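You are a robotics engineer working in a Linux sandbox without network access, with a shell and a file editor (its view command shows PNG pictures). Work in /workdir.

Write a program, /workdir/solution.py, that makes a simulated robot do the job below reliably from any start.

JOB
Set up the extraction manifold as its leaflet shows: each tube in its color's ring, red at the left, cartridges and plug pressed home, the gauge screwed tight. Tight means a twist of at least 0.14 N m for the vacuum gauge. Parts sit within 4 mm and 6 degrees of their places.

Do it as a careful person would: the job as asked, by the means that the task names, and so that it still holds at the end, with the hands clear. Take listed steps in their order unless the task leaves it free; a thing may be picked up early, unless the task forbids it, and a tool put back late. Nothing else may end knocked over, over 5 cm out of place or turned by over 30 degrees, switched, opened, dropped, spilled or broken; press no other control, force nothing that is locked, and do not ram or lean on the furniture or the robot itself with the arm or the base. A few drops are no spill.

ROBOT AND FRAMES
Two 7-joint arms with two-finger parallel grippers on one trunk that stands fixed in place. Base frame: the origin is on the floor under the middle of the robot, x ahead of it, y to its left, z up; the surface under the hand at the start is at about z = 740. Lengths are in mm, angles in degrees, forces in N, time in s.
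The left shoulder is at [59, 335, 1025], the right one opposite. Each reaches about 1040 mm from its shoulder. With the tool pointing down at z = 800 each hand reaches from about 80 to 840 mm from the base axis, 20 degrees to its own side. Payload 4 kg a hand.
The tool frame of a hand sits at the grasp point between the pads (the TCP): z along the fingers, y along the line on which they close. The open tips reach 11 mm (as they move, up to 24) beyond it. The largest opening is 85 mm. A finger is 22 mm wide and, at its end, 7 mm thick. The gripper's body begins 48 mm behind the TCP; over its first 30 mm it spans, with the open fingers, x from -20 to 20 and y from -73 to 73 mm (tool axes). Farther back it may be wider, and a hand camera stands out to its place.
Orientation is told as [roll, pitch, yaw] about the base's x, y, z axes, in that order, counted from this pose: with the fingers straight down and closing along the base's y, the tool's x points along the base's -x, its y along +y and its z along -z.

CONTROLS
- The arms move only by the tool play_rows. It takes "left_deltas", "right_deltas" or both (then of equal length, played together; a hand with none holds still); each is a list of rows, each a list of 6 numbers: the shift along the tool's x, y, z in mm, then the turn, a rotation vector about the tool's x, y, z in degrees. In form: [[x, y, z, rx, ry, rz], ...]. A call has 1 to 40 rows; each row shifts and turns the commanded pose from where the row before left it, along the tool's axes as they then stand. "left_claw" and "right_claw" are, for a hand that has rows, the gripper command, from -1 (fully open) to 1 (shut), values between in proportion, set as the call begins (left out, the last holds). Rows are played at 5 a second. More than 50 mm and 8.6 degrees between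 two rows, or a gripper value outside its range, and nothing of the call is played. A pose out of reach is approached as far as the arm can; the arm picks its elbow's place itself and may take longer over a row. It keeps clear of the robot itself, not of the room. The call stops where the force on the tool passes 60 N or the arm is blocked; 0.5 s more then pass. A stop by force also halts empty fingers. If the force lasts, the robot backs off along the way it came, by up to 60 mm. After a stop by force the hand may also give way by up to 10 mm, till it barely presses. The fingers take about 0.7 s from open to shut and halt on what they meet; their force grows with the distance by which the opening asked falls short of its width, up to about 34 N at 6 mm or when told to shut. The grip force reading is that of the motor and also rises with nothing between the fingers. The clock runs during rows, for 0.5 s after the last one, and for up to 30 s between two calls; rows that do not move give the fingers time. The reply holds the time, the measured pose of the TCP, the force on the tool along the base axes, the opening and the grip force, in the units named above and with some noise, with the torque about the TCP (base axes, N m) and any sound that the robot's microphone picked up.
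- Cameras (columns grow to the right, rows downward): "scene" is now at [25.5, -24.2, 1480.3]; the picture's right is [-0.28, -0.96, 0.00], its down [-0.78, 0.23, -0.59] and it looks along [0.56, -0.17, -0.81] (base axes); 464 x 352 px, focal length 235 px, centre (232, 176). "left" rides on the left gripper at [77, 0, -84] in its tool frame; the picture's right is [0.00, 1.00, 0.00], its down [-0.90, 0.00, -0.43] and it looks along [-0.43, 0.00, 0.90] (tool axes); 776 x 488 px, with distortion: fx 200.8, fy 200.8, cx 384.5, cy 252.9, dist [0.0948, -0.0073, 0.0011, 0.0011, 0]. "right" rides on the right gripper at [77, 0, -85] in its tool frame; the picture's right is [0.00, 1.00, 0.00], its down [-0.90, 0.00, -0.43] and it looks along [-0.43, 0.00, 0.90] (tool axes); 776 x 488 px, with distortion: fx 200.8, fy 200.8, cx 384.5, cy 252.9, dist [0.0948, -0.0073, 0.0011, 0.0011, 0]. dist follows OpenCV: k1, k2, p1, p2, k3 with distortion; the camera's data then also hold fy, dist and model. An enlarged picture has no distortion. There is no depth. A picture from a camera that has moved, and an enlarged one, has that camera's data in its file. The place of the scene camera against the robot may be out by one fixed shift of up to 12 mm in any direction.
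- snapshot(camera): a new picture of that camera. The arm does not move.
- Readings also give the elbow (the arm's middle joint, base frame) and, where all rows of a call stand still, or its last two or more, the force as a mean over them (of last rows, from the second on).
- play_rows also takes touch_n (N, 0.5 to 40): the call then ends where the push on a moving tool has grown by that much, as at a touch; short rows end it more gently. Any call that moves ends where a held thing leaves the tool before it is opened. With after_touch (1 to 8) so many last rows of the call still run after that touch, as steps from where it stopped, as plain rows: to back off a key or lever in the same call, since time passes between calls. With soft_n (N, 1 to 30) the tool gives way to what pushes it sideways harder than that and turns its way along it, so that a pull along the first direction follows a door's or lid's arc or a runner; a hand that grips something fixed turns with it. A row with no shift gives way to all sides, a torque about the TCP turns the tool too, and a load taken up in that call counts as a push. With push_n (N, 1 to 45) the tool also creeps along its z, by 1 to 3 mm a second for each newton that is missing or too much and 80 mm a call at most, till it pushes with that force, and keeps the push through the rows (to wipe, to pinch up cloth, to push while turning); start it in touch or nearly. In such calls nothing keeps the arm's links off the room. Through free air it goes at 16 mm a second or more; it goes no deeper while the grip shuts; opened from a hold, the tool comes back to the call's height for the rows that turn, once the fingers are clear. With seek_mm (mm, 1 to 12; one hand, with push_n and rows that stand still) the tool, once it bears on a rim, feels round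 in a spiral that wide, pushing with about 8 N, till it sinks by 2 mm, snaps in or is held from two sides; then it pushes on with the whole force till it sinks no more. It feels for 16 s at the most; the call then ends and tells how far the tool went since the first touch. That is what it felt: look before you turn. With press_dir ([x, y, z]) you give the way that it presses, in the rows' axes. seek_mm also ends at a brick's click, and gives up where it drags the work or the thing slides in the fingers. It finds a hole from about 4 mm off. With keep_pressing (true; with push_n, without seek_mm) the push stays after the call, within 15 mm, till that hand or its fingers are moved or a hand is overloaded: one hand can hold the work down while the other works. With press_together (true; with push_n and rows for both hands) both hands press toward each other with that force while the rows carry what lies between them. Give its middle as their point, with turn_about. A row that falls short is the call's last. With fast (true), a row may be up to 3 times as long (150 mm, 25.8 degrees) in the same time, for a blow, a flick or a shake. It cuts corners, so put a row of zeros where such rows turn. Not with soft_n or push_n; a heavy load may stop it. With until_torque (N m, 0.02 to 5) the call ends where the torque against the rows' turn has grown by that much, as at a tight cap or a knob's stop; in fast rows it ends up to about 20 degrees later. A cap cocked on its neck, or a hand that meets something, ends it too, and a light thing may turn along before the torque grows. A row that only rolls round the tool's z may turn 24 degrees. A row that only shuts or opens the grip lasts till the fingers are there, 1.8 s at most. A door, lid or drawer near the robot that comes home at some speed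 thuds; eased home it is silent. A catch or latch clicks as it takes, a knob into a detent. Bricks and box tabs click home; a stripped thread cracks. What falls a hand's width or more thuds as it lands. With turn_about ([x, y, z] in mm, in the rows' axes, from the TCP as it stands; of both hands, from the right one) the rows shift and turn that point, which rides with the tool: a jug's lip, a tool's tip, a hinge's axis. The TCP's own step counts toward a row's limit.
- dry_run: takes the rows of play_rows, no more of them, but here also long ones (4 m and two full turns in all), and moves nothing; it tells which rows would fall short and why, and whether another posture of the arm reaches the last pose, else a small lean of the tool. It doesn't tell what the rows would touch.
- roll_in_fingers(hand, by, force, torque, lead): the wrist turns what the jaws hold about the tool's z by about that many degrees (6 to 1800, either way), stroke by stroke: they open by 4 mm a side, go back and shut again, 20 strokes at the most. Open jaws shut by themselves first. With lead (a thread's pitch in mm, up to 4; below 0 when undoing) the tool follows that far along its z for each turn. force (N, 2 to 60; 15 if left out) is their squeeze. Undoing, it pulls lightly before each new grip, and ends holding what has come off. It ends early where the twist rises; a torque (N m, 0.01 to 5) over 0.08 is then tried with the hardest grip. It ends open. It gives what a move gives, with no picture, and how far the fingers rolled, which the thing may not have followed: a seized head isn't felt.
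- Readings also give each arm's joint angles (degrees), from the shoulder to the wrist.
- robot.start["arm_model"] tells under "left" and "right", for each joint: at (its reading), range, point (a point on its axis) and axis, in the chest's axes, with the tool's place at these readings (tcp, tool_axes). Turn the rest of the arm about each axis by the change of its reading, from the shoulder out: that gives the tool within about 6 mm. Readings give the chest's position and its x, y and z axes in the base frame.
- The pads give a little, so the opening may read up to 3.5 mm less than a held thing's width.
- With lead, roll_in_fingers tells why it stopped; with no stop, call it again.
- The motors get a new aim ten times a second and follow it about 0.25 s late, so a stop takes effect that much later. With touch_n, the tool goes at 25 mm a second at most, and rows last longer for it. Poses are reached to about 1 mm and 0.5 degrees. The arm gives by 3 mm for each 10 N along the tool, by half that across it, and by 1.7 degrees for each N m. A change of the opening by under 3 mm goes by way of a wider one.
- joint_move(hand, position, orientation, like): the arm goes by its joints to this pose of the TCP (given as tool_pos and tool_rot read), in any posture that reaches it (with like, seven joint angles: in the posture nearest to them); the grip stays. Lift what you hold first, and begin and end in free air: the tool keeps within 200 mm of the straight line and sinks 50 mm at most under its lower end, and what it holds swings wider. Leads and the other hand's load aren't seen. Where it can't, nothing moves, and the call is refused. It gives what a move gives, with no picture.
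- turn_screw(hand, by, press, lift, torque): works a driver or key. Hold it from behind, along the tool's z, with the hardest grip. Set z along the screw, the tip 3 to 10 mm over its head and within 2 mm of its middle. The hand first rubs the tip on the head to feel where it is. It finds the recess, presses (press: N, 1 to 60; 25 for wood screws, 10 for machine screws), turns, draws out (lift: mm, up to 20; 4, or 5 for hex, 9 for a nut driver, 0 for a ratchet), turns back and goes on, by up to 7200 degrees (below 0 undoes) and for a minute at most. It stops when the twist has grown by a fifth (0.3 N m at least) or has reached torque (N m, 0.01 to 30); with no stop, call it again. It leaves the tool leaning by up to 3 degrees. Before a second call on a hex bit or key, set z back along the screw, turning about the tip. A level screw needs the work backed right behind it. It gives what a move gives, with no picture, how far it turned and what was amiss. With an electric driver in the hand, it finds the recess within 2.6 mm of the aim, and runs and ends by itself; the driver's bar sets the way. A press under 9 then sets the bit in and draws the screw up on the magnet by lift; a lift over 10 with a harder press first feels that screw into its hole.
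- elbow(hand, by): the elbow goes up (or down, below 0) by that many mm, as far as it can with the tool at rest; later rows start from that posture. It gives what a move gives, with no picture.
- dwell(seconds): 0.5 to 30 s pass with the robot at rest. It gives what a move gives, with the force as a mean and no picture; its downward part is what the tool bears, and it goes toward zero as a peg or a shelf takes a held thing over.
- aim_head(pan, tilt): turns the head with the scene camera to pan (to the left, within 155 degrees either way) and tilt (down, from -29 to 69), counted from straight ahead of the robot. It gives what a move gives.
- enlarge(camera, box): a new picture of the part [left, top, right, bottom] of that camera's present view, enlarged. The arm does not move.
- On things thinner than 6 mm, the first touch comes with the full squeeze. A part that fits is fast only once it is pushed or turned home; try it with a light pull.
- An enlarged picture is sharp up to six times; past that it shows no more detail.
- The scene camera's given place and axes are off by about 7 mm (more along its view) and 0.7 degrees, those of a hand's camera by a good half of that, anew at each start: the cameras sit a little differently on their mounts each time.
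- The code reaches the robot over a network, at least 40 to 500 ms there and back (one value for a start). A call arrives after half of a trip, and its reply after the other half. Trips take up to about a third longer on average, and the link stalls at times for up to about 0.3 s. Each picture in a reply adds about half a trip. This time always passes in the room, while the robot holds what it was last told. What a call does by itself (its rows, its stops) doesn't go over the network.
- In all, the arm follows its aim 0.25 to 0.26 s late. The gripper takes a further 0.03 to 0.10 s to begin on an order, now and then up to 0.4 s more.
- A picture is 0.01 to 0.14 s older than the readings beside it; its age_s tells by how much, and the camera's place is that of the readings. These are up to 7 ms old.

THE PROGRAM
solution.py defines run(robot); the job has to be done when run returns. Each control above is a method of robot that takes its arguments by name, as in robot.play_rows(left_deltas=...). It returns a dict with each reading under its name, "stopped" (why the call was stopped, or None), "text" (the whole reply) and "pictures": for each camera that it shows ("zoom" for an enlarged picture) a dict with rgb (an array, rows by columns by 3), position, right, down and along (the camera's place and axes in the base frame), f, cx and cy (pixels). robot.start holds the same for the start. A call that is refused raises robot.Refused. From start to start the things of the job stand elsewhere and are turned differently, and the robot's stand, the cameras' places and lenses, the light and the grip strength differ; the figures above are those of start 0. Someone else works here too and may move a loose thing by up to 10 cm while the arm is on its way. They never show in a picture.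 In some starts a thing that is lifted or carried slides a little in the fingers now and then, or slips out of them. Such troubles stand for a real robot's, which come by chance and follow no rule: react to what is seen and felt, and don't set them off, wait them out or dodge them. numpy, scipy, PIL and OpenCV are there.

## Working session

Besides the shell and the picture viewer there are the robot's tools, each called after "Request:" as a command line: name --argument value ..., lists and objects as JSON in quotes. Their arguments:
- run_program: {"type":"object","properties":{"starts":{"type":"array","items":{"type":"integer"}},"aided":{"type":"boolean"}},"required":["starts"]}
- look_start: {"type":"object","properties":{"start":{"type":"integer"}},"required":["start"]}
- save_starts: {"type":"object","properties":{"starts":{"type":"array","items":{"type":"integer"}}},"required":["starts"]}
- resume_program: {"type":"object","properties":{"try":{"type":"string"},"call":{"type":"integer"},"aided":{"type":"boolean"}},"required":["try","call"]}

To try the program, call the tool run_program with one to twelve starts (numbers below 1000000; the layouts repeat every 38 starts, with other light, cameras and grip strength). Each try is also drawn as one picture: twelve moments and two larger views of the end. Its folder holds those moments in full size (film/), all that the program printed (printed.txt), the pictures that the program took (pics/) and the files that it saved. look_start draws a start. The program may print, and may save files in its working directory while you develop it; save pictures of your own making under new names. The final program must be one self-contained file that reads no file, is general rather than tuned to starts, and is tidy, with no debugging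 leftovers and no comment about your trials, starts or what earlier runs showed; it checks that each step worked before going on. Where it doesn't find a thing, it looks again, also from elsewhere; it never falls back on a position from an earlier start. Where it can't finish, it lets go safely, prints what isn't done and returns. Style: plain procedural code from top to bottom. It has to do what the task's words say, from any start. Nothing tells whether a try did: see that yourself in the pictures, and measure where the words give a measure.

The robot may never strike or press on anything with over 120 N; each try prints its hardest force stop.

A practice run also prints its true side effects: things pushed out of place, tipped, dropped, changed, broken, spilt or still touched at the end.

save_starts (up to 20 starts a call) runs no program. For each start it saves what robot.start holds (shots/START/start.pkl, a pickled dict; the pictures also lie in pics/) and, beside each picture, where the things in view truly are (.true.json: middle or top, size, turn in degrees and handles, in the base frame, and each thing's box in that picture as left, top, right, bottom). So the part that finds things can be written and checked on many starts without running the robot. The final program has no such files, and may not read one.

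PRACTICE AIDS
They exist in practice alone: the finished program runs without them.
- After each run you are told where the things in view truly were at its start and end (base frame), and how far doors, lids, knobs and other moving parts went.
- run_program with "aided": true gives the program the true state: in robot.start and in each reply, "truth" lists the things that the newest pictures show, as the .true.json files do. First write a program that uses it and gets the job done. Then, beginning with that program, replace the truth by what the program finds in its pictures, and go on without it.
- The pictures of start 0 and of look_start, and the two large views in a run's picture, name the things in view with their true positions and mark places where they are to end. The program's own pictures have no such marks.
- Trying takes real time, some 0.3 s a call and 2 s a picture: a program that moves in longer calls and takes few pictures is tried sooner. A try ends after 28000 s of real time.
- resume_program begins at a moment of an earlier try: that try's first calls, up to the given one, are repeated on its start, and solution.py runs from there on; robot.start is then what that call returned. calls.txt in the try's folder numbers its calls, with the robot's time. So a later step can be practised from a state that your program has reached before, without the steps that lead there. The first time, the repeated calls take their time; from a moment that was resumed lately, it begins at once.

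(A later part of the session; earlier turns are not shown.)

```bash
cd /workdir; cat src/70_job.py
```

```text
# ---------------------------------------------------------------- handling the parts

TIGHT = 0.19    # N m: the twist that the gauge needs, and a margin for the noise of the reading
PATIENCE = 10   # tries in a row that bring no part to its seat
STEPS = [["rack"], *[[name] for name in ROUND[:4]], ["lid"], list(ROUND[4:8]), ["plug"], ["gauge"]]


def close_look(hand, name):
    point, radius = (spot(things[name], z=40), 190) if name in LARGE else (middle(kind_of(name), things[name]), 105)
    return past_fingers(look(hand, point, radius))


def come_to(hand, name, tool, joints, opening):
    """Brings the open fingers round a thing, after a last look at it, and returns the tool's pose there."""
    park(other_than(hand))
    state["hand"] = hand
    travel(hand, tool @ shift(z=-BACK), joints)
    set_fingers(hand, opening)
    before = things[name]
    if track(name, [close_look(hand, name)]) > 4.5:
        raise lost(f"the {name} has moved")
    tool = things[name] @ inverse(before) @ tool
    if not glide(hand, tool @ shift(z=-20), touch_n=4)["stopped"]:
        glide(hand, tool, 2, touch_n=4)
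    miss = step_between(tool, tool_pose(hand))
    log("at", name, miss, reading(hand, "force"), "opening", opening)  # dev
    if norm(miss[:3]) > 3.5:
        back_off(hand)
        raise lost(f"the way to the {name} is blocked")
    if state["reply"]["stopped"]:
        glide(hand, tool_pose(hand) @ shift(z=-0.8))
    return tool


def back_off(hand):
    glide(hand, state["aim"][hand] @ shift(z=-25), 5)
    glide(hand, state["aim"][hand] @ shift(z=25 - BACK))


def take_hold(hand, name, width, opening):
    set_fingers(hand, 0)
    log("grip", reading(hand, "gripper_width"), reading(hand, "grasp_force"), reading(hand, "force"))  # dev
    if abs(reading(hand, "gripper_width") - width + 0.5) > 4:
        set_fingers(hand, max(opening, reading(hand, "gripper_width") + GAP))
        back_off(hand)
        if name in ROUND and not is_placed(name):
            state["missed"].append(things.pop(name))
        raise lost(f"the fingers did not get hold of the {name}")


def pick(plan):
    name, hand, width = plan["name"], plan["hand"], plan["width"]
    log("PICK", name, hand, "cost %.1f" % plan["cost"], "w", width, "tilt %.0f" % (180 - tilt_of(plan["tool"])), "part", spot(things[name]), "pitch %.0f" % np.degrees(np.arctan2(*((inverse(plan["tool"]) @ things[name])[[0, 2], 2] * (1, -1)))))  # dev
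    opening = roomy_opening(name, plan["tool"], width)
    tool = come_to(hand, name, plan["tool"], plan["joints"], opening)
    take_hold(hand, name, width, opening)
    grip = inverse(tool @ nudge(step_between(tool, tool_pose(hand)) * (1, 0, 1, 0, 1, 0))) @ things[name]
    off_centre = spot(grip, z=KINDS[kind_of(name)].get("length", 0) / 2)[1]
    state.update(held=name, width=width, grip=shift(y=-off_centre) @ grip)
    state["doubted"].discard(name)
    lift(45)


def lift(height):
    """Raises the held thing straight up, and further while it is still among others."""
    hand = state["hand"]
    glide(hand, shift(z=height) @ state["aim"][hand], 6)
    corners = np.vstack(hulls(kind_of(state["held"])))
    if clearance(things[state["held"]], np.c_[corners, np.zeros(len(corners))]) < 6:
        glide(hand, shift(z=50) @ state["aim"][hand], 10)


def bring_over(place, joints, base, rise):
    """Brings the held thing over a place, by way of a look at its base and at the grip; returns the tool's goal."""
    name, hand = state["held"], state["hand"]
    park(other_than(hand))
    over = shift(z=rise) @ place @ inverse(state["grip"])
    target = spot(place, z=KINDS[kind_of(name)]["mouth"])
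    travel(hand, *plan_peek(hand, over, joints, target, 110 if name in LARGE else 45))
    eye, load = spot(tool_pose(hand) @ state["lens"][hand][1]), middle(kind_of(name), things[name])
    beside = side_views([load, target], [tool_pose(hand), over, place @ inverse(state["grip"])],
                        260 if name in LARGE else 170)
    view = look(hand, eye + 100 * unit(unit(load - eye) + unit(target - eye)), 110)
    slid = track_held([view, *beside], tool_pose(hand))
    things[name] = tool_pose(hand) @ state["grip"]
    if base:
        before = things[base]
        if track(base, [past_fingers(view), *beside]) > 5:
            raise Setback(f"the {base} has moved")
        place = things[base] @ inverse(before) @ place
    if slid is None and name not in state["doubted"]:
        state["doubted"].add(name)
        raise Setback(f"the {name} does not show in the fingers")
    if slid and slid > (14 if name in LARGE else 6):
        raise Setback(f"the {name} has slid in the fingers")
    tool = place @ inverse(state["grip"])
    glide(hand, shift(z=rise) @ tool)
    return tool


def short_of(tool):
    return spot(tool_pose(state["hand"]))[2] - spot(tool)[2]


def lower(tool, mouth):
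    """Lowers the held thing, slowly where it enters and where it lands, and says whether it has touched."""
    hand = state["hand"]
    if short_of(tool) < mouth + 14 or not glide(hand, shift(z=mouth + 12) @ tool, touch_n=4)["stopped"]:
        heights = np.r_[np.arange(mouth + 11, mouth - 5, -1.4), np.arange(mouth - 6, 5, -20), np.arange(5, -5, -1.2)]
        heights = heights[(heights == np.minimum.accumulate(heights)) & (heights > -5) & (heights < short_of(tool))]
        follow(hand, shift(z=heights) @ tool, touch_n=2.5)
    log("lowered %.1f" % short_of(tool), "off", (spot(tool_pose(hand)) - spot(tool))[:2], reading(hand, "force"), bool(state["reply"]["stopped"]))  # dev
    return bool(state["reply"]["stopped"])


def press(tool, force):
    """Presses the held thing down till it bears with this force, but hardly deeper than its seat."""
    follow(state["hand"], shift(z=np.arange(short_of(tool) - 0.7, -6, -0.7)) @ tool, touch_n=force)
    log("pressed %.1f" % short_of(tool), reading(state["hand"], "force"), bool(state["reply"]["stopped"]))  # dev


def seek_hole(tool):
    """Feels round on the rim on which the held thing stands; returns the tool's goal over where it has come to be."""
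    hand = state["hand"]
    play(hand, np.zeros((10, 6)), push_n=9, seek_mm=3, press_dir=(-tool_pose(hand)[2, :3]).tolist())
    log("sought %.1f" % short_of(tool), (spot(tool_pose(hand)) - spot(tool))[:2], reading(hand, "force"))  # dev
    if reading(hand, "force")[2] > 3:
        glide(hand, shift(z=0.2 * reading(hand, "force")[2]) @ state["aim"][hand])
    return shift(z=-short_of(tool)) @ tool_pose(hand)


def feel_in(tool, mouth, slack):
    """Lowers the held thing into a hole; where it lands on the rim, tries again all round."""
    hand = state["hand"]
    ahead = turn("z", yaw_of(tool_pose(hand)))
    for x, y in ((0, 0), (1.4, 0), (-1.4, 0), (0, 1.4), (0, -1.4), (2.8, 0), (-2.8, 0)):
        lower(shift(*spot(ahead, x, y)) @ tool, mouth)
        if short_of(tool) < slack:
            return True
        if abs(short_of(tool) - mouth) > 6:
            return False
        glide(hand, shift(z=10) @ state["aim"][hand], 5)
    return False


def thread_in(tool, mouth, slack):
    """Lowers the held thing into a shallow port; where it may have landed on the rim, feels for the hole."""
    if not lower(tool, mouth) or short_of(tool) > mouth + 5:
        return False
    landing = short_of(tool)
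    return landing > -4 and (landing < slack or -4 < short_of(seek_hole(tool)) < max(slack, landing - 2))


def snap_in(tool, mouth, slack):
    """Lowers the held thing into its port and presses till it snaps; on the rim, it feels for the hole."""
    state["heard"] = ""
    touched, landing = lower(tool, mouth), short_of(tool)
    if "snap" in state["heard"] or touched and -4 < landing < mouth + 5:
        press(tool, 13)
        if "snap" not in state["heard"] and short_of(tool) > slack + 1:
            tool = seek_hole(tool)
            if -slack < short_of(tool) < mouth - 1:
                press(tool, 16)
    return "snap" in state["heard"] or abs(short_of(tool)) < slack < landing < mouth - 1.5


def let_go(pose):
    name, hand = state["held"], state["hand"]
    state["held"], things[name] = None, pose
    set_fingers(hand, roomy_opening(name, tool_pose(hand), state["width"]))
    back_off(hand)


def confirm(name):
    """Looks whether a thing that has been let go sits in its seat."""
    kind, seat, view = kind_of(name), things[name], close_look(state["hand"], name)
    pose = fit(kind, seat, [view], np.array([3, 3, 2, 1.5, 1.5, 2] if name in LARGE else [0.7, 0.7, 1, 1, 1, 0.1]))
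    score, seen = match(kind, pose, [view])
    log("confirm", name, "%.2f %.2f" % (score, seen), step_between(seat, pose), view["number"])  # dev
    note_fit(view, name, pose)  # dev
    if score < 0.65 or seat_under(name, pose) is None:
        raise lost(f"the {name} may not sit in its place")
    if name in LARGE:
        things[name] = shift(*spot(pose)[:2], spot(seat)[2]) @ turn("z", yaw_of(pose))
    state["placed"].append(name)


def seat_held():
    """Puts the held thing into a free seat; returns False if this grip reaches none."""
    name = state["held"]
    kind, seats = KINDS[kind_of(name)], free_seats(name)
    k, joints = plan_put(seats, kind["rise"])
    if k is None:
        return False
    tool = bring_over(seats[k], joints, kind["base"], kind["rise"])
    put_in = {"cartridge": snap_in, "plug": snap_in, "gauge": thread_in}.get(kind_of(name), feel_in)
    if not put_in(tool, kind["mouth"], kind["slack"]):
        lift(max(kind["rise"] - short_of(tool), 10))
        raise Setback(f"the {name} does not go in")
    let_go(tool @ state["grip"])
    confirm(name)
    return True


def set_down(places, onward):
    """Puts the held thing down to wait."""
    name = state["held"]
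    k, joints = plan_put(places, 60, onward)
    if k is None:
        raise Setback(f"there is no room to put the {name} down")
    base = "holder" if "tube" in name and "holder" in things else None
    tool = bring_over(places[k], joints, base, 100 if base else 60)
    if not feel_in(tool, 27 if base else 0, 6):
        lift(60)
        raise lost(f"something is in the way of the {name}")
    let_go(settled(kind_of(name), tool @ state["grip"]) if name in ROUND else tool @ state["grip"])


def leaning_on(name):
    """A loose round part that rests on this thing, or None."""
    for other in ROUND:
        if name in LARGE and other in things and not is_placed(other) and tilt_of(things[other]) > 15:
            balls = spine(kind_of(other))
            points = carry(inverse(things[name]) @ things[other], balls[:, :3])
            if ((gap_to(KINDS[name]["solids"], points) < balls[:, 3] + 2.5) & (points[:, 2] > 24)).any():
                return other
    return None


def choose_pick(names):
    """The pick that takes one of some like things to its seat, or else to where it can be gripped better."""
    other = leaning_on(names[0])
    if other:
        plan = plan_pick(other, spun(kind_of(other), resting_places(other)), 60)
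        if plan["cost"] < np.inf:
            return plan
    plan = min((plan_pick(name, free_seats(name), KINDS[kind_of(name)]["rise"]) for name in names), key=cost_of)
    for name in names:
        if plan["cost"] == np.inf:
            places, onward = waiting_places(name)
            plan = plan_pick(name, places, 60, onward)
    if plan["cost"] == np.inf:
        raise lost(f"no grip reaches the {kind_of(names[0])}")
    return plan


def advance(names):
    """Takes one of some like things a step further."""
    known = [name for name in names if name in things]
    if not known or "tank" not in things:
        raise lost(f"the {'tank' if known else kind_of(names[0])} is not in sight")
    if not state["held"]:
        pick(choose_pick(known))
    name = state["held"]
    if name not in names:
        set_down(spun(kind_of(name), resting_places(name)), 0)
    elif not seat_held():
        set_down(*waiting_places(name))


def twist_on(hand, point):
    """The mean torque about the upright through a point."""
    torques = []
    for _ in range(6):
        note(state["robot"].dwell(seconds=0.5))
        lever = (spot(tool_pose(hand)) - point) / 1000
        torques.append(reading(hand, "torque")[2] + np.cross(lever, reading(hand, "force"))[2])
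    return np.mean(torques)


def plan_strokes():
    """The hand, its pose where a stroke on the gauge begins, the joints behind that, and the stroke's angle."""
    heading, pitch = grid(np.arange(0, 360, 10), (0, -8, 8, -16, 16, -26, 26))
    centre = shift(*spot(things["gauge"], z=27)) @ turn("z", yaw_of(things["tank"]))
    tools = centre @ turn("z", heading) @ turn("y", pitch) @ FINGERS_DOWN @ shift(z=4 - finger_reach(40))
    room = crowding("gauge", tools, np.full(len(tools), 48 - GAP), 0).reshape(36, -1)
    plans = []
    for hand, angle in itertools.product(HANDS, (60, 40, 20)):
        turned = [centre @ turn("z", -angle * part) @ inverse(centre) @ tools for part in (0.5, 1)]
        joints, costs = solve_arm(hand, np.stack([tools @ shift(z=-BACK), tools, *turned], 1))
        costs += np.max([np.roll(room, k, 0) for k in range(angle // 10 + 1)], 0).ravel()
        costs += (pitch / 12) ** 2 + 160 / angle + 0.5 * (hand != state["hand"])
        plans.append((costs.min(), hand, tools[costs.argmin()], joints[costs.argmin(), 0], angle))
    cost, *plan = min(plans, key=lambda plan: plan[0])
    log("STROKES cost %.1f" % cost, plan[0], plan[3], "tilt %.0f" % (180 - tilt_of(plan[1])))  # dev
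    if cost == np.inf:
        raise lost("no hand can turn the gauge")
    return plan


def tighten():
    """Screws the gauge in, stroke by stroke; once it is snug, in small steps till the twist is measured as tight."""
    hand, tool, joints, angle = plan_strokes()
    tool = come_to(hand, "gauge", tool, joints, 48)
    axis = shift(*spot(things["gauge"]))
    tool, twists, screwed, snug = inverse(axis) @ tool, [0.0], 0, False

    def stroke(degrees):
        return axis @ shift(z=-min((screwed + degrees) * 0.004, 4.2)) @ turn("z", -degrees) @ tool

    def give_way():
        axis[:3, 3] += reading(hand, "force") * (0.08, 0.08, 0.15)

    while screwed < 1800 and state["tight"] is None:
        take_hold(hand, "gauge", 40, 48)
        give_way()
        turned = 0
        if not snug:
            snug = follow(hand, [stroke(k * angle / 10) for k in range(1, 11)], until_torque=0.13)["stopped"]
            turned = -yaw_of(tool_pose(hand) @ inverse(tool))
            log("stroke", reading(hand, "force"), reading(hand, "torque").round(2).tolist(), spot(tool_pose(hand)) - spot(stroke(turned)))  # dev
            if snug:
                axis[:3, 3] += spot(tool_pose(hand)) - spot(stroke(turned))
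            give_way()
        while snug and turned < angle - 2 and state["tight"] is None:
            turned += 3
            glide(hand, stroke(turned))
            twists.append(twist_on(hand, spot(axis)))
            log("twist %.0f %.3f" % (screwed + turned, twists[-1]), reading(hand, "force"))  # dev
            give_way()
            snug = max(twists[-2:]) > 0.05 or len(twists) % 4
            if twists[-1] >= TIGHT or min(twists[-8:]) >= 0.16:
                state["tight"] = twists[-1]
        set_fingers(hand, 48)
        screwed += turned
        if state["tight"] is None:
            glide(hand, stroke(0))
    back_off(hand)
    state["stale"] = True
    if state["tight"] is None:
        raise Setback("the gauge's thread does not take")


def leave():
    """Puts down whatever is still held, and takes both hands out of the way."""
    for _ in range(3):
        try:
            if state["held"]:
                set_down(spun(kind_of(state["held"]), resting_places(state["held"])), 0)
            for hand in (state["hand"], *HANDS):
                park(hand)
            return
        except Setback:
            state["attempt"] += 1
    if state["held"]:
        glide(state["hand"], shift(z=-350) @ tool_pose(state["hand"]), touch_n=3)
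        let_go(things[state["held"]])


def begin(robot):
    things.clear()
    things["leaflet"] = shift(900, 500, TABLE) @ turn("y", -60)
    state.update(robot=robot, reply=robot.start, held=None, hand="right", placed=[], missed=[], doubted=set(),
                 stale=True, calibrated=False, heard="", attempt=0, tight=None, chance=np.random.default_rng(0))
    state["calls"] = 0  # dev
    state["aim"] = {hand: tool_pose(hand) for hand in HANDS}
    state["mount"] = {hand: np.eye(4) for hand in HANDS}
    state["lens"] = {}
    for hand in HANDS:
        lens = robot.start["pictures"][hand]
        state["lens"][hand] = (lens, inverse(tool_pose(hand)) @ new_view(hand, lens)["camera"])
    learn_arms(robot.start)


def run(robot):
    begin(robot)
    most_placed = 0
    while state["attempt"] < PATIENCE:
        try:
            if state["stale"]:
                survey()
            steps = [[name for name in names if not is_placed(name)] for names in STEPS]
            if any(steps):
                state["tight"] = state["tight"] if is_placed("gauge") else None
                advance(next(names for names in steps if names))
            elif state["tight"] is None:
                tighten()
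            else:
                break
        except Setback as setback:
            print(f"Trying again: {setback}.")
            log("SETBACK", setback)  # dev
        state["attempt"] += 1
        if len(state["placed"]) > most_placed:
            most_placed, state["attempt"] = len(state["placed"]), 0
            state["doubted"].clear()
    leave()
    undone = [f"the {name} in its place" for names in STEPS for name in names if not is_placed(name)]
    undone += ["the gauge screwed tight"] * (state["tight"] is None)
    if undone:
        print("Not done:", ", ".join(undone) + ".")
    else:
        print(f"The manifold is set up; the gauge is tight at {state['tight']:.2f} N m.")
```

```bash
cd /workdir; cat src/50_plan.py; cat src/60_move.py
```

```text
# ---------------------------------------------------------------- choosing grips and paths

GAP = 4.0       # how much wider than a thing the fingers open at the least
BACK = 65.0     # how far behind a grip the hand stops to look
FINGER = np.array(      # balls: x, out from the pad's face, back from the tip, radius
    [(x, 3.5, back, 3.5) for x in (-7.5, 0, 7.5) for back in (3.5, 12, 22, 33)]
    + [(x, out, 0.8, 0.8) for x in (-10.2, 10.2) for out in (0.8, 6.2)]
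    + [(x, 8.5, back, 5) for x in (-2.5, 2.5) for back in (11, 22, 34)]
    + [(x, 6.5, back, 6.5) for x in (-13, 13) for back in (47, 59)] + [(0, 15, 50, 11), (0, 24, 66, 16)])
PALM = np.array(        # balls: x, y, z, radius
    [(0, y, -68, 22) for y in (-48, -24, 0, 24, 48)] + [(-36, y, -92, 30) for y in (-14, 14)]
    + [(88, 0, -95, 32), (52, 0, -108, 26), (0, 0, -112, 45), (0, 0, -160, 48), (0, 0, -215, 55), (0, 0, -300, 65)])


def finger_reach(width):
    return np.interp(width, [30, 40, 85], [24, 22.7, 11])


def hand_balls(width):
    """Balls (x, y, z, radius) that fill the hand at an opening, in the tool's frame."""
    width = np.asarray(width, float)[..., None]
    x, out, back, radius = FINGER.T
    fingers = [np.stack(np.broadcast_arrays(x, side * (width / 2 + out), finger_reach(width) - back, radius), -1)
               for side in (-1, 1)]
    return np.concatenate([*fingers, np.broadcast_to(PALM, width.shape[:-1] + PALM.shape)], -2)


def height_over_table(poses, balls):
    return (dot(poses[..., None, 2, :3], balls[..., :3]) - balls[..., 3]).min(-1) + poses[..., 2, 3] - TABLE


def round_grips(kind, low, high, radius, thorough):
    """Grips on one section of a round part; the longer the line that the pads bear on, the better."""
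    heights = np.arange(high - 1.25 + 8 * thorough, low - 8 * thorough, -4 if high - low > 20 else -2)
    height, depth, pitch = grid(heights, (-2, 0.5, 3, 5.5, 8, 12), np.arange(-140, 141, 10))
    tips = shift(z=height) @ turn("y", pitch) @ FINGERS_DOWN @ shift(z=depth)
    line = carry(inverse(tips), np.outer(np.arange(low + 0.25, high, 0.5), UP))
    bite = 0.5 * ((np.abs(line[..., 0]) < 9) & (line[..., 2] < -2) & (line[..., 2] > -35)).sum(-1)
    tools = tips @ shift(z=-finger_reach(2 * radius))
    solids = KINDS[kind]["solids"] + np.outer(KINDS[kind]["solids"][:, 6] > radius, [0, 0, -2, 2, 0, 0, 2])
    free = bite >= min(high - low, 4)
    balls = hand_balls(2 * radius + 1)
    for back in (0, 10):
        free &= (gap_to(solids, carry(tools @ shift(z=-back), balls[:, :3])) > balls[:, 3]).all(-1)
    unseen = np.exp(-((pitch - 36) / 20) ** 2) * KINDS[kind]["length"] / 60
    cost = 8 / (np.minimum(bite, 16) + 1) + 0.7 * (np.minimum(np.abs(pitch), 90) / 50) ** 2 + unseen
    cost = np.where(free, cost + 0.02 * (high - tips[:, 2, 3]), np.inf)
    if not thorough:
        least = np.tile(cost.reshape(len(heights), -1).min(0), len(heights))
        free &= (cost == least) & (np.abs(pitch) <= 60)
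    return tools[free], np.full(free.sum(), 2.0 * radius), pitch[free], cost[free]


@functools.cache
def grips(kind, thorough):
    """Ways to hold a thing: the tool's poses in its frame, the widths between the pads, the pitches and the costs.

    Thoroughness 0 gives the usual ones, 1 all, and 2 those off its middle, where a finger wedges it out of a corner.
    """
    if thorough == 2:
        tools, widths, pitches, costs = (np.concatenate([column] * 2) for column in grips(kind, 1))
        return tools @ shift(y=np.repeat([-2, 2], len(tools) // 2)), widths, pitches, costs + 3
    if kind == "rack":      # by one post, with the camera over the rings
        end, x, pitch = grid((0, 180), (77, 80, 83), np.arange(-24, 25, 8))
        tools = turn("z", end) @ shift(x, 0, 70) @ turn("y", pitch) @ FINGERS_DOWN @ shift(z=-12)
        return tools, np.full(len(x), 24.0), pitch, (pitch / 16) ** 2 + np.abs(x - 81) / 6
    if kind == "lid":       # by the middle of the port bar
        pitch = np.arange(-32, 33, 8)
        tools = shift(z=29.5 + 11 * np.abs(np.sin(np.radians(pitch)))) @ turn("y", pitch) @ FINGERS_DOWN @ shift(z=-24)
        return tools, np.full(len(pitch), 26.0), pitch, (pitch / 16) ** 2
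    sections = [round_grips(kind, *hold, thorough) for hold in KINDS[kind]["holds"]]
    if kind == "plug" and thorough:     # from end to end
        tools = shift(z=14.5) @ turn("x", 90) @ FINGERS_DOWN @ shift(x=np.array([-4, 0, 4]), z=-19)
        sections.append((tools, np.full(3, 29.0), np.full(3, 90), np.array([2.5, 2, 2.5])))
    return [np.concatenate(column) for column in zip(*sections)]


def crowding(name, tools, widths, rise):
    """The cost of closeness for a hand that comes along its fingers, shuts on a thing, and rises."""
    floor = height_over_table(tools, hand_balls(widths + 2 * GAP))
    gaps = np.where(floor > 0.8, 25.0, 0.0)
    for back, up, opening in ((0, 0, GAP), (0, 0, 0), (14, 0, GAP), (32, 0, GAP), (BACK, 0, GAP),
                              (0, rise / 5, 0), (0, rise / 2, 0)):
        left = gaps > 0.6
        poses = shift(z=up) @ tools[left] @ shift(z=-back)
        gaps[left] = np.minimum(gaps[left], clearance(poses, hand_balls(widths[left] + opening), [name]))
    closeness = 4.5 * np.exp(-gaps.clip(0) / 3.5) + np.exp(-gaps.clip(0) / 12) + np.exp(-floor.clip(0) / 2)
    return np.where(gaps > 0.6, closeness, np.inf)


def roomy_opening(name, tool, width):
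    """The opening at which the fingers keep clear of both a thing and its neighbours by the most."""
    gaps = np.arange(GAP, 3.1 * GAP)
    poses = np.repeat(tool @ shift(z=np.array([[0], [-14], [-32]])), len(gaps), 1)
    balls = hand_balls(width + gaps)
    room = np.minimum(clearance(poses, balls, [name]), height_over_table(poses, balls) + 3).min(0)
    return width + gaps[np.argmax(np.minimum(room, gaps / 2) + gaps / 10)]


def stances(name, poses, tools, widths, rise, hands=HANDS):
    """For each hand, pose of a thing and grip: the cost, and the joints behind the grip, at it and over it."""
    shape = (len(hands), len(poses), len(tools))
    tools, widths = (poses[:, None] @ tools).reshape(-1, 4, 4), np.tile(widths, len(poses))
    room = crowding(name, tools, widths, rise)
    fits = np.isfinite(room)
    costs, joints = np.full((len(hands), len(room)), np.inf), np.zeros((len(hands), len(room), 3, 7))
    stations = np.stack([tools[fits] @ shift(z=-BACK), tools[fits], shift(z=rise) @ tools[fits]], 1)
    for k, hand in enumerate(hands if fits.any() else ()):
        joints[k, fits], costs[k, fits] = solve_arm(hand, stations)
    costs += room + state["chance"].random(costs.shape) * min(0.4 * state["attempt"], 1.5)
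    return costs.reshape(shape), joints.reshape(*shape, 3, 7)


def plan_pick(name, places, rise, onward=0, good=(4, np.inf, np.inf)):
    """The best hand and grip that take a thing and can also bring it to one of these places (all spins given)."""
    plan = {"cost": np.inf}
    for thorough, enough in enumerate(good[:1] if name in LARGE else good):
        plan = min(plan, best_grip(name, places, rise, onward, thorough), key=cost_of)
        if plan["cost"] < enough:
            break
    return plan


def cost_of(plan):
    return plan["cost"]


def best_grip(name, places, rise, onward, thorough):
    tools, widths, pitches, grip_costs = grips(kind_of(name), thorough)
    poses = spun(kind_of(name), things[name])
    here, joints = stances(name, poses, tools, widths, 45)
    here += grip_costs + 0.7 * (np.array(HANDS) != state["hand"])[:, None, None]
    families = np.arange(len(tools)) if name in LARGE else 100 * pitches + widths
    tried = [np.where(families == family, costs, np.inf) for costs in here.min(1) for family in np.unique(families)]
    tried = np.unique([costs.argmin() for costs in tried if np.isfinite(costs.min())])
    if not len(tried) or not len(places):
        return {"cost": np.inf}
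    there, later = stances(name, places, tools[tried], widths[tried], rise)
    there += np.reshape(onward, (-1, 1))
    side, k = np.unravel_index((here[..., tried].min(1) + there.min(1)).argmin(), (2, len(tried)))
    turning = np.abs(joints[side, :, tried[k], None, 2] - later[side, :, k, 2]).max(-1)
    total = here[side, :, tried[k], None] + there[side, :, k] + 0.003 * turning
    spin = total.min(1).argmin()
    return {"cost": total.min(), "name": name, "hand": HANDS[side], "width": widths[tried[k]],
            "tool": poses[spin] @ tools[tried[k]], "joints": joints[side, spin, tried[k], 0]}


def plan_put(places, rise, onward=0):
    """The number of the best of these places for the held thing, and the joints over it."""
    hand = state["hand"]
    costs, joints = stances(state["held"], places, inverse(state["grip"])[None], [state["width"]], rise, [hand])
    joints = joints[0, :, 0, 2]
    costs = costs.ravel() + onward + 0.003 * np.abs(joints - reading(hand, "joint angles")).max(-1)
    log("put cost %.1f" % costs.min())  # dev
    return (costs.argmin(), joints[costs.argmin()]) if np.isfinite(costs).any() else (None, None)


def resting_places(name):
    """Where a thing can wait: a tube in a free socket, anything else on a free patch that both hands reach."""
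    kind = kind_of(name)
    if "tube" in kind and "holder" in things:
        sockets = things["holder"] @ shift(*np.transpose(WIDE_SOCKETS), 5)
        return sockets[clearance(sockets, np.array([[0, 0, 50, 0]]), [name]) > 12]
    patches = shift(*grid(np.arange(400, 661, 20), np.arange(-340, 361, 20)), TABLE)
    size = 125 if name in LARGE else 70
    ring = carry(SPINS[::2], [(radius, 0, 20) for radius in (size / 3, size / 1.5, size)]).reshape(-1, 3)
    room = clearance(patches, np.c_[ring, np.full(len(ring), 15)], [name])
    patch = patches[np.argmax(room.clip(-30, 10) - norm(spot(patches)[:, :2] - (500, 0)) / 40)]
    if name in LARGE:
        return patch @ SPINS[::3]
    lying = patch @ SPINS[::3] @ turn("y", 87 if kind == "cartridge" else 90) @ shift(*-middle(kind, np.eye(4)))
    return shift(z=TABLE - lowest_point(kind, lying)) @ lying


def waiting_places(name):
    """Resting places with all their spins, and what it would cost to bring the thing from each to its seat."""
    kind, pose = kind_of(name), things[name]
    rests, onward = resting_places(name), []
    for things[name] in rests:
        onward.append(min(plan_pick(name, free_seats(name), KINDS[kind]["rise"], good=(np.inf, np.inf))["cost"], 30))
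    things[name] = pose
    places = spun(kind, rests)
    return places, np.repeat(onward, len(places) // len(rests))


def hand_and_load(hand):
    balls = hand_balls(reading(hand, "gripper_width"))
    if state["held"] and hand == state["hand"]:
        corners = np.vstack(hulls(kind_of(state["held"])))
        points = np.vstack([corners * scale for scale in ((1, 1, 1), (0.6, 1, 1), (0.2, 1, 1), (1, 1, 0.5))])
        balls = np.vstack([balls, np.c_[carry(state["grip"], points), np.ones(len(points))]])
    return balls


def nearest_posture(hand, poses, joints, extra=0):
    """Of some poses, the one with a good posture near these joints: (pose, joints), or None."""
    q, cost = postures(hand, poses)
    cost = cost + np.abs(q - joints).max(-1) / 15 + np.reshape(extra, (-1, 1))
    k, swing = np.unravel_index(cost.argmin(), cost.shape)
    return (poses[k], q[k, swing]) if np.isfinite(cost.min()) else None


def plan_route(hand, goal):
    """Stops (pose, joints) that lead the hand up, over everything on the bench, and down to a goal."""
    balls, start = hand_and_load(hand), (tool_pose(hand), reading(hand, "joint angles"))
    routes = [[goal]] if np.abs(goal[1] - start[1]).max() < 10 else []
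    for height, retreat in ((150, 0), (200, 0), (255, 0), (255, 60), (320, 0), (320, 60), (320, 120), (380, 120)):
        routes.append([goal])
        for pose, joints in (goal, start):
            rise = max(height - height_over_table(pose, balls), 0)
            inward = unit((state["arm"][hand]["shoulder"] - spot(pose)) * (1, 1, 0))
            moves = np.outer(np.array([0, 0.3, 0.7]) * rise + retreat, inward) + rise * UP
            stop = nearest_posture(hand, shift(*moves.T) @ pose, joints, (0, 1, 2))
            routes[-1][:0] = [stop] if stop and rise + retreat > 8 else []
    margins = []
    for route in routes:
        joints = [start[1], *[stop[1] for stop in route]]
        path = chain(hand, np.concatenate([np.linspace(a, b, 24) for a, b in zip(joints, joints[1:])]))
        gaps = np.minimum(clearance(path, balls, most=40.0), height_over_table(path, balls))
        points = carry(path, balls[:, :3])[..., :2]
        wanted = [min(gaps[end], 25) - 4 + norm(points - points[end]).max(-1) / 3 for end in (0, -1)]
        margins.append((gaps - np.minimum(np.minimum(*wanted), 40)).min().clip(None, 0))
        if margins[-1] == 0:
            break
    log("route", np.argmax(margins), np.round(margins))  # dev
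    return routes[np.argmax(margins)]


def plan_peek(hand, over, joints, target, span):
    """A pose near `over` from which the hand's camera sees a point past the held thing, and the joints for it."""
    lens = state["lens"][hand][1]
    side, back = grid((1, -1, 0.5, -0.5, 0), (0, 45, 90))
    ahead = unit((over @ lens)[:3, 2] * (1, 1, 0))
    peeks = shift(*np.outer(-ahead, back)) @ over @ shift(y=side * span)
    room = np.min([clearance(shift(*(part * (spot(over) - spot(peeks))).T) @ peeks, hand_and_load(hand))
                   for part in (0, 0.35, 0.7)], 0)
    seen_at = carry(inverse(peeks @ lens), [target])[:, 0]
    behind_hand = np.maximum(np.arctan2(seen_at[:, 1], seen_at[:, 2]) - 0.15, 0)
    costs = 4 * (1 - abs(side)) + back / 45 + 15 * behind_hand + 30 * np.exp(-room / 6)
    return nearest_posture(hand, peeks, joints, costs) or (over, joints)


def plan_side_view(hand, points, tools):
    """A pose and joints from which a free hand sees two points from beside the other hand's fingers, or None.

    It keeps to its own side, and clear of the other hand at each of these tool poses.
    """
    heading, fall, span, roll, aside = grid(range(0, 360, 15), (20, 32, 44), (280, 400), range(0, 360, 45), (8, 28))
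    eyes = shift(*np.mean(points, 0)) @ turn("z", heading) @ turn("y", 90 + fall) @ shift(z=-span)
    poses = eyes @ turn("z", roll) @ turn("x", -aside) @ inverse(state["lens"][hand][1])
    mine, theirs = np.vstack([PALM, (0, 0, -10, 60)]), np.vstack([PALM, hand_and_load(state["hand"])[::4]])
    apart = np.min([norm(carry(inverse(tool) @ poses, mine[:, :3])[:, :, None] - theirs[:, :3])
                    - mine[:, 3:] - theirs[:, 3] for tool in tools], (0, 2, 3))
    own_side = (spot(poses, z=-310) - spot(tools[0], z=-310))[:, 1] * (1 if hand == "left" else -1)
    free = (apart > 70) & (own_side > 220) & (clearance(poses, mine, most=60.0) > 50)
    free &= height_over_table(poses, mine) > 160
    costs = 10 / np.maximum(np.abs(eyes[:, :3, 2] @ tools[0][:3, 1]), 0.1) + span / 60
    for point, weight in zip(points, (20, 6)):
        sights = along(np.array(point), unit(spot(eyes) - point))
        costs += weight * (clearance(sights, np.array([(0, 0, z, 0) for z in range(30, 200, 12)])) < 8)
    costs += state["chance"].random(len(costs)) * 2 * state["attempt"]
    return nearest_posture(hand, poses, reading(hand, "joint angles"), np.where(free, costs, np.inf))


# ---------------------------------------------------------------- moving and looking

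PARKING = {"left": (400, 490, 1080), "right": (400, -620, 1080)}
OUTLOOKS = {    # for each hand: where its camera stands, what it looks at, and how it is turned
    "right": [((450, -380, 1160), (590, -400), -30), ((450, -30, 1160), (570, -90), -90),
              ((620, -200, 1160), (570, -150), -180), ((550, -490, 1140), (560, -370), 90)],
    "left": [((420, -90, 1160), (500, -60), 90), ((520, 150, 1160), (680, 140), 30),
             ((620, 10, 1160), (560, 20), 180), ((630, 290, 1120), (660, 130), -90)]}


def note(reply):
    """Keeps a reply's readings and sounds, and notices when the held thing has left the fingers."""
    state["reply"] = reply
    state["calls"] += 1  # dev
    heard = [line for line in reply["text"].splitlines() if line.startswith("heard")]
    state["heard"] += " ".join(heard)
    if heard or reply["stopped"]: log("  !", heard, (reply["stopped"] or "")[:110])  # dev
    if state["held"]:
        name, hand = state["held"], state["hand"]
        things[name] = tool_pose(hand) @ state["grip"]
        if reading(hand, "gripper_width") < 0.6 * state["width"]:
            state["held"] = None
            del things[name]
            raise lost(f"the {name} has slipped out of the fingers")
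    return reply


def play(hand, rows, claw=None, **options):
    options[hand + "_deltas"] = [[float(value) for value in row] for row in rows]
    if claw is not None:
        options[hand + "_claw"] = float(claw)
    reply = state["robot"].play_rows(**options)
    state["reply"] = reply
    if reply["stopped"] or "push_n" in options or "until_torque" in options:
        state["aim"][hand] = tool_pose(hand)
    return note(reply)


def follow(hand, poses, **options):
    """Plays a row for each pose."""
    rows = [step_between(a, b) for a, b in zip([state["aim"][hand], *poses], poses)]
    state["aim"][hand] = poses[-1]
    return play(hand, rows, **options)


def glide(hand, pose, stride=25, **options):
    start = state["aim"][hand]
    step = step_between(start, pose)
    count = int(min(max(norm(step[:3]) / stride, norm(step[3:]) / 6), 39)) + 1
    return follow(hand, [start @ nudge(step * (k + 1) / count) for k in range(count)], **options)


def set_fingers(hand, width):
    """Opens the fingers to a width, or shuts them with their whole force at 0."""
    play(hand, [np.zeros(6)], claw=np.clip((42.3 - width) / 43, -1, 1) if width else 1)


def swing(hand, pose, joints):
    """Moves by the joints; a path that bows far from the straight line, or is refused, is taken in halves."""
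    start = reading(hand, "joint angles")
    path = chain(hand, np.linspace(start, joints, 13))
    points = spot(path)
    bow, sag = norm(points - np.linspace(points[0], points[-1], 13)).max(), min(points[[0, -1], 2]) - points[:, 2].min()
    if bow > 150 or sag > 30 or not try_joint_move(hand, pose, joints):
        if np.abs(joints - start).max() < 20:
            glide(hand, pose, touch_n=8)
        else:
            swing(hand, path[6], (start + joints) / 2)
            if np.abs(joints - reading(hand, "joint angles")).max() > 0.8 * np.abs(joints - start).max():
                raise Setback("the arm cannot get there")
            swing(hand, pose, joints)
    if np.abs(reading(hand, "joint angles") - joints).max() > 15: log("posture", reading(hand, "joint angles"), joints)  # dev
    if norm(step_between(tool_pose(hand), pose)) > 8:
        raise lost("the arm was held up on its way")


def try_joint_move(hand, pose, joints):
    angles = Rotation.from_matrix((pose @ FINGERS_DOWN)[:3, :3]).as_euler("xyz", degrees=True)
    try:
        state["reply"] = state["robot"].joint_move(hand=hand, position=spot(pose).tolist(),
                                                   orientation=angles.tolist(), like=joints.tolist())
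    except state["robot"].Refused:
        log("REFUSED", hand, reading(hand, "joint angles"), joints, spot(pose))  # dev
        return False
    state["aim"][hand] = tool_pose(hand) if state["reply"]["stopped"] else pose
    note(state["reply"])
    return True


def travel(hand, pose, joints):
    for stop in plan_route(hand, (pose, joints)):
        swing(hand, *stop)


def park(hand):
    if norm(spot(tool_pose(hand)) - PARKING[hand]) > 30:
        poses = shift(*PARKING[hand]) @ SPINS @ FINGERS_DOWN
        travel(hand, *nearest_posture(hand, poses, reading(hand, "joint angles")))


def other_than(hand):
    return HANDS[1 - HANDS.index(hand)]


def look(hand, point, radius):
    """An enlarged view of what lies within a radius of a point."""
    lens, camera = state["lens"][hand]
    local = carry(inverse(tool_pose(hand) @ camera), [point])[0]
    half = np.clip(lens["f"] * radius / local[2], 70, 250) * np.array([1, 0.63])
    centre = np.clip(local[:2] / local[2] * lens["f"] + (lens["cx"], lens["cy"]), half,
                     np.array(lens["rgb"].shape[1::-1]) - half)
    box = np.r_[centre - half, centre + half].astype(int).tolist()
    state["calls"] += 1  # dev
    view = new_view(hand, state["robot"].enlarge(camera=hand, box=box)["pictures"]["zoom"])
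    view["number"] = state["calls"]; dump(view)  # dev
    return view


def fingers_of(hand):
    """For each finger, points whose hull it is."""
    balls = hand_balls(reading(hand, "gripper_width"))[:2 * len(FINGER), None]
    skin = balls[..., :3] + balls[..., 3:] * np.vstack([np.eye(3), -np.eye(3)])
    return list(carry(tool_pose(hand), skin.reshape(2, -1, 3)))


def past_fingers(view):
    """The view without what the fingers and the held thing hide."""
    bodies = fingers_of(view["hand"])
    if state["held"] and view["hand"] == state["hand"]:
        bodies += [carry(things[state["held"]], hull) for hull in hulls(kind_of(state["held"]))]
    return covered(view, bodies)


def side_views(points, tools, radius):
    """The free hand's view of the held thing and its goal, if it can get one."""
    hand = other_than(state["hand"])
    goal = plan_side_view(hand, points, tools)
    if not goal:
        return []
    try:
        travel(hand, *goal)
    except Setback:
        park(hand)
        return []
    log("side view %.2f" % abs(unit(spot(goal[0] @ state["lens"][hand][1]) - points[0]) @ tools[0][:3, 1]), spot(goal[0]), "tilt %.0f" % (180 - tilt_of(goal[0])))  # dev
    return [covered(past_fingers(look(hand, np.mean(points, 0), radius)), fingers_of(state["hand"]))]


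def look_from(hand, eye, target, yaw):
    """Brings a hand's camera to a place and returns its view of a point on the bench; no view if out of reach."""
    sight = unit(np.subtract(target, eye))
    camera = nudge(np.r_[eye, Rotation.align_vectors([sight], [-UP])[0].as_rotvec(degrees=True)])
    turns = np.array([0, -20, 20, -50, 50, -90, 90])
    poses = camera @ turn("z", yaw + turns) @ FINGERS_DOWN @ turn("y", 8) @ shift(-77, 0, 85)
    goal = nearest_posture(hand, poses, reading(hand, "joint angles"), np.abs(turns) / 8)
    if not goal:
        return []
    travel(hand, *goal)
    return [past_fingers(look(hand, target, 1.05 * norm(np.subtract(target, eye))))]


def survey():
    """Looks over the bench with the free hands; while a thing is missing, again from further round."""
    views = []
    for spread in (0, 1):
        for hand in ("right", "left") if state["hand"] == "right" else HANDS:
            if not (state["held"] and hand == state["hand"]):
                park(other_than(hand))
                for eye, target, yaw in OUTLOOKS[hand]:
                    out = spread * np.r_[np.subtract(target, (560, -70)), 0]
                    views += look_from(hand, eye + 0.3 * out - spread * np.array([50, 0, 30]),
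                                       (*target, TABLE + 20) + 0.7 * out, yaw)
        if not state["calibrated"]:
            state["calibrated"] = calibrate(views)
            search_leaflet(views)
        missing = refresh(views)
        log("survey", spread, "missing", missing, *["\n  %s %s %.0f %.0f" % (name, spot(pose), tilt_of(pose), yaw_of(pose)) for name, pose in things.items()])  # dev
        if not missing:
            break
    state["stale"] = False
```

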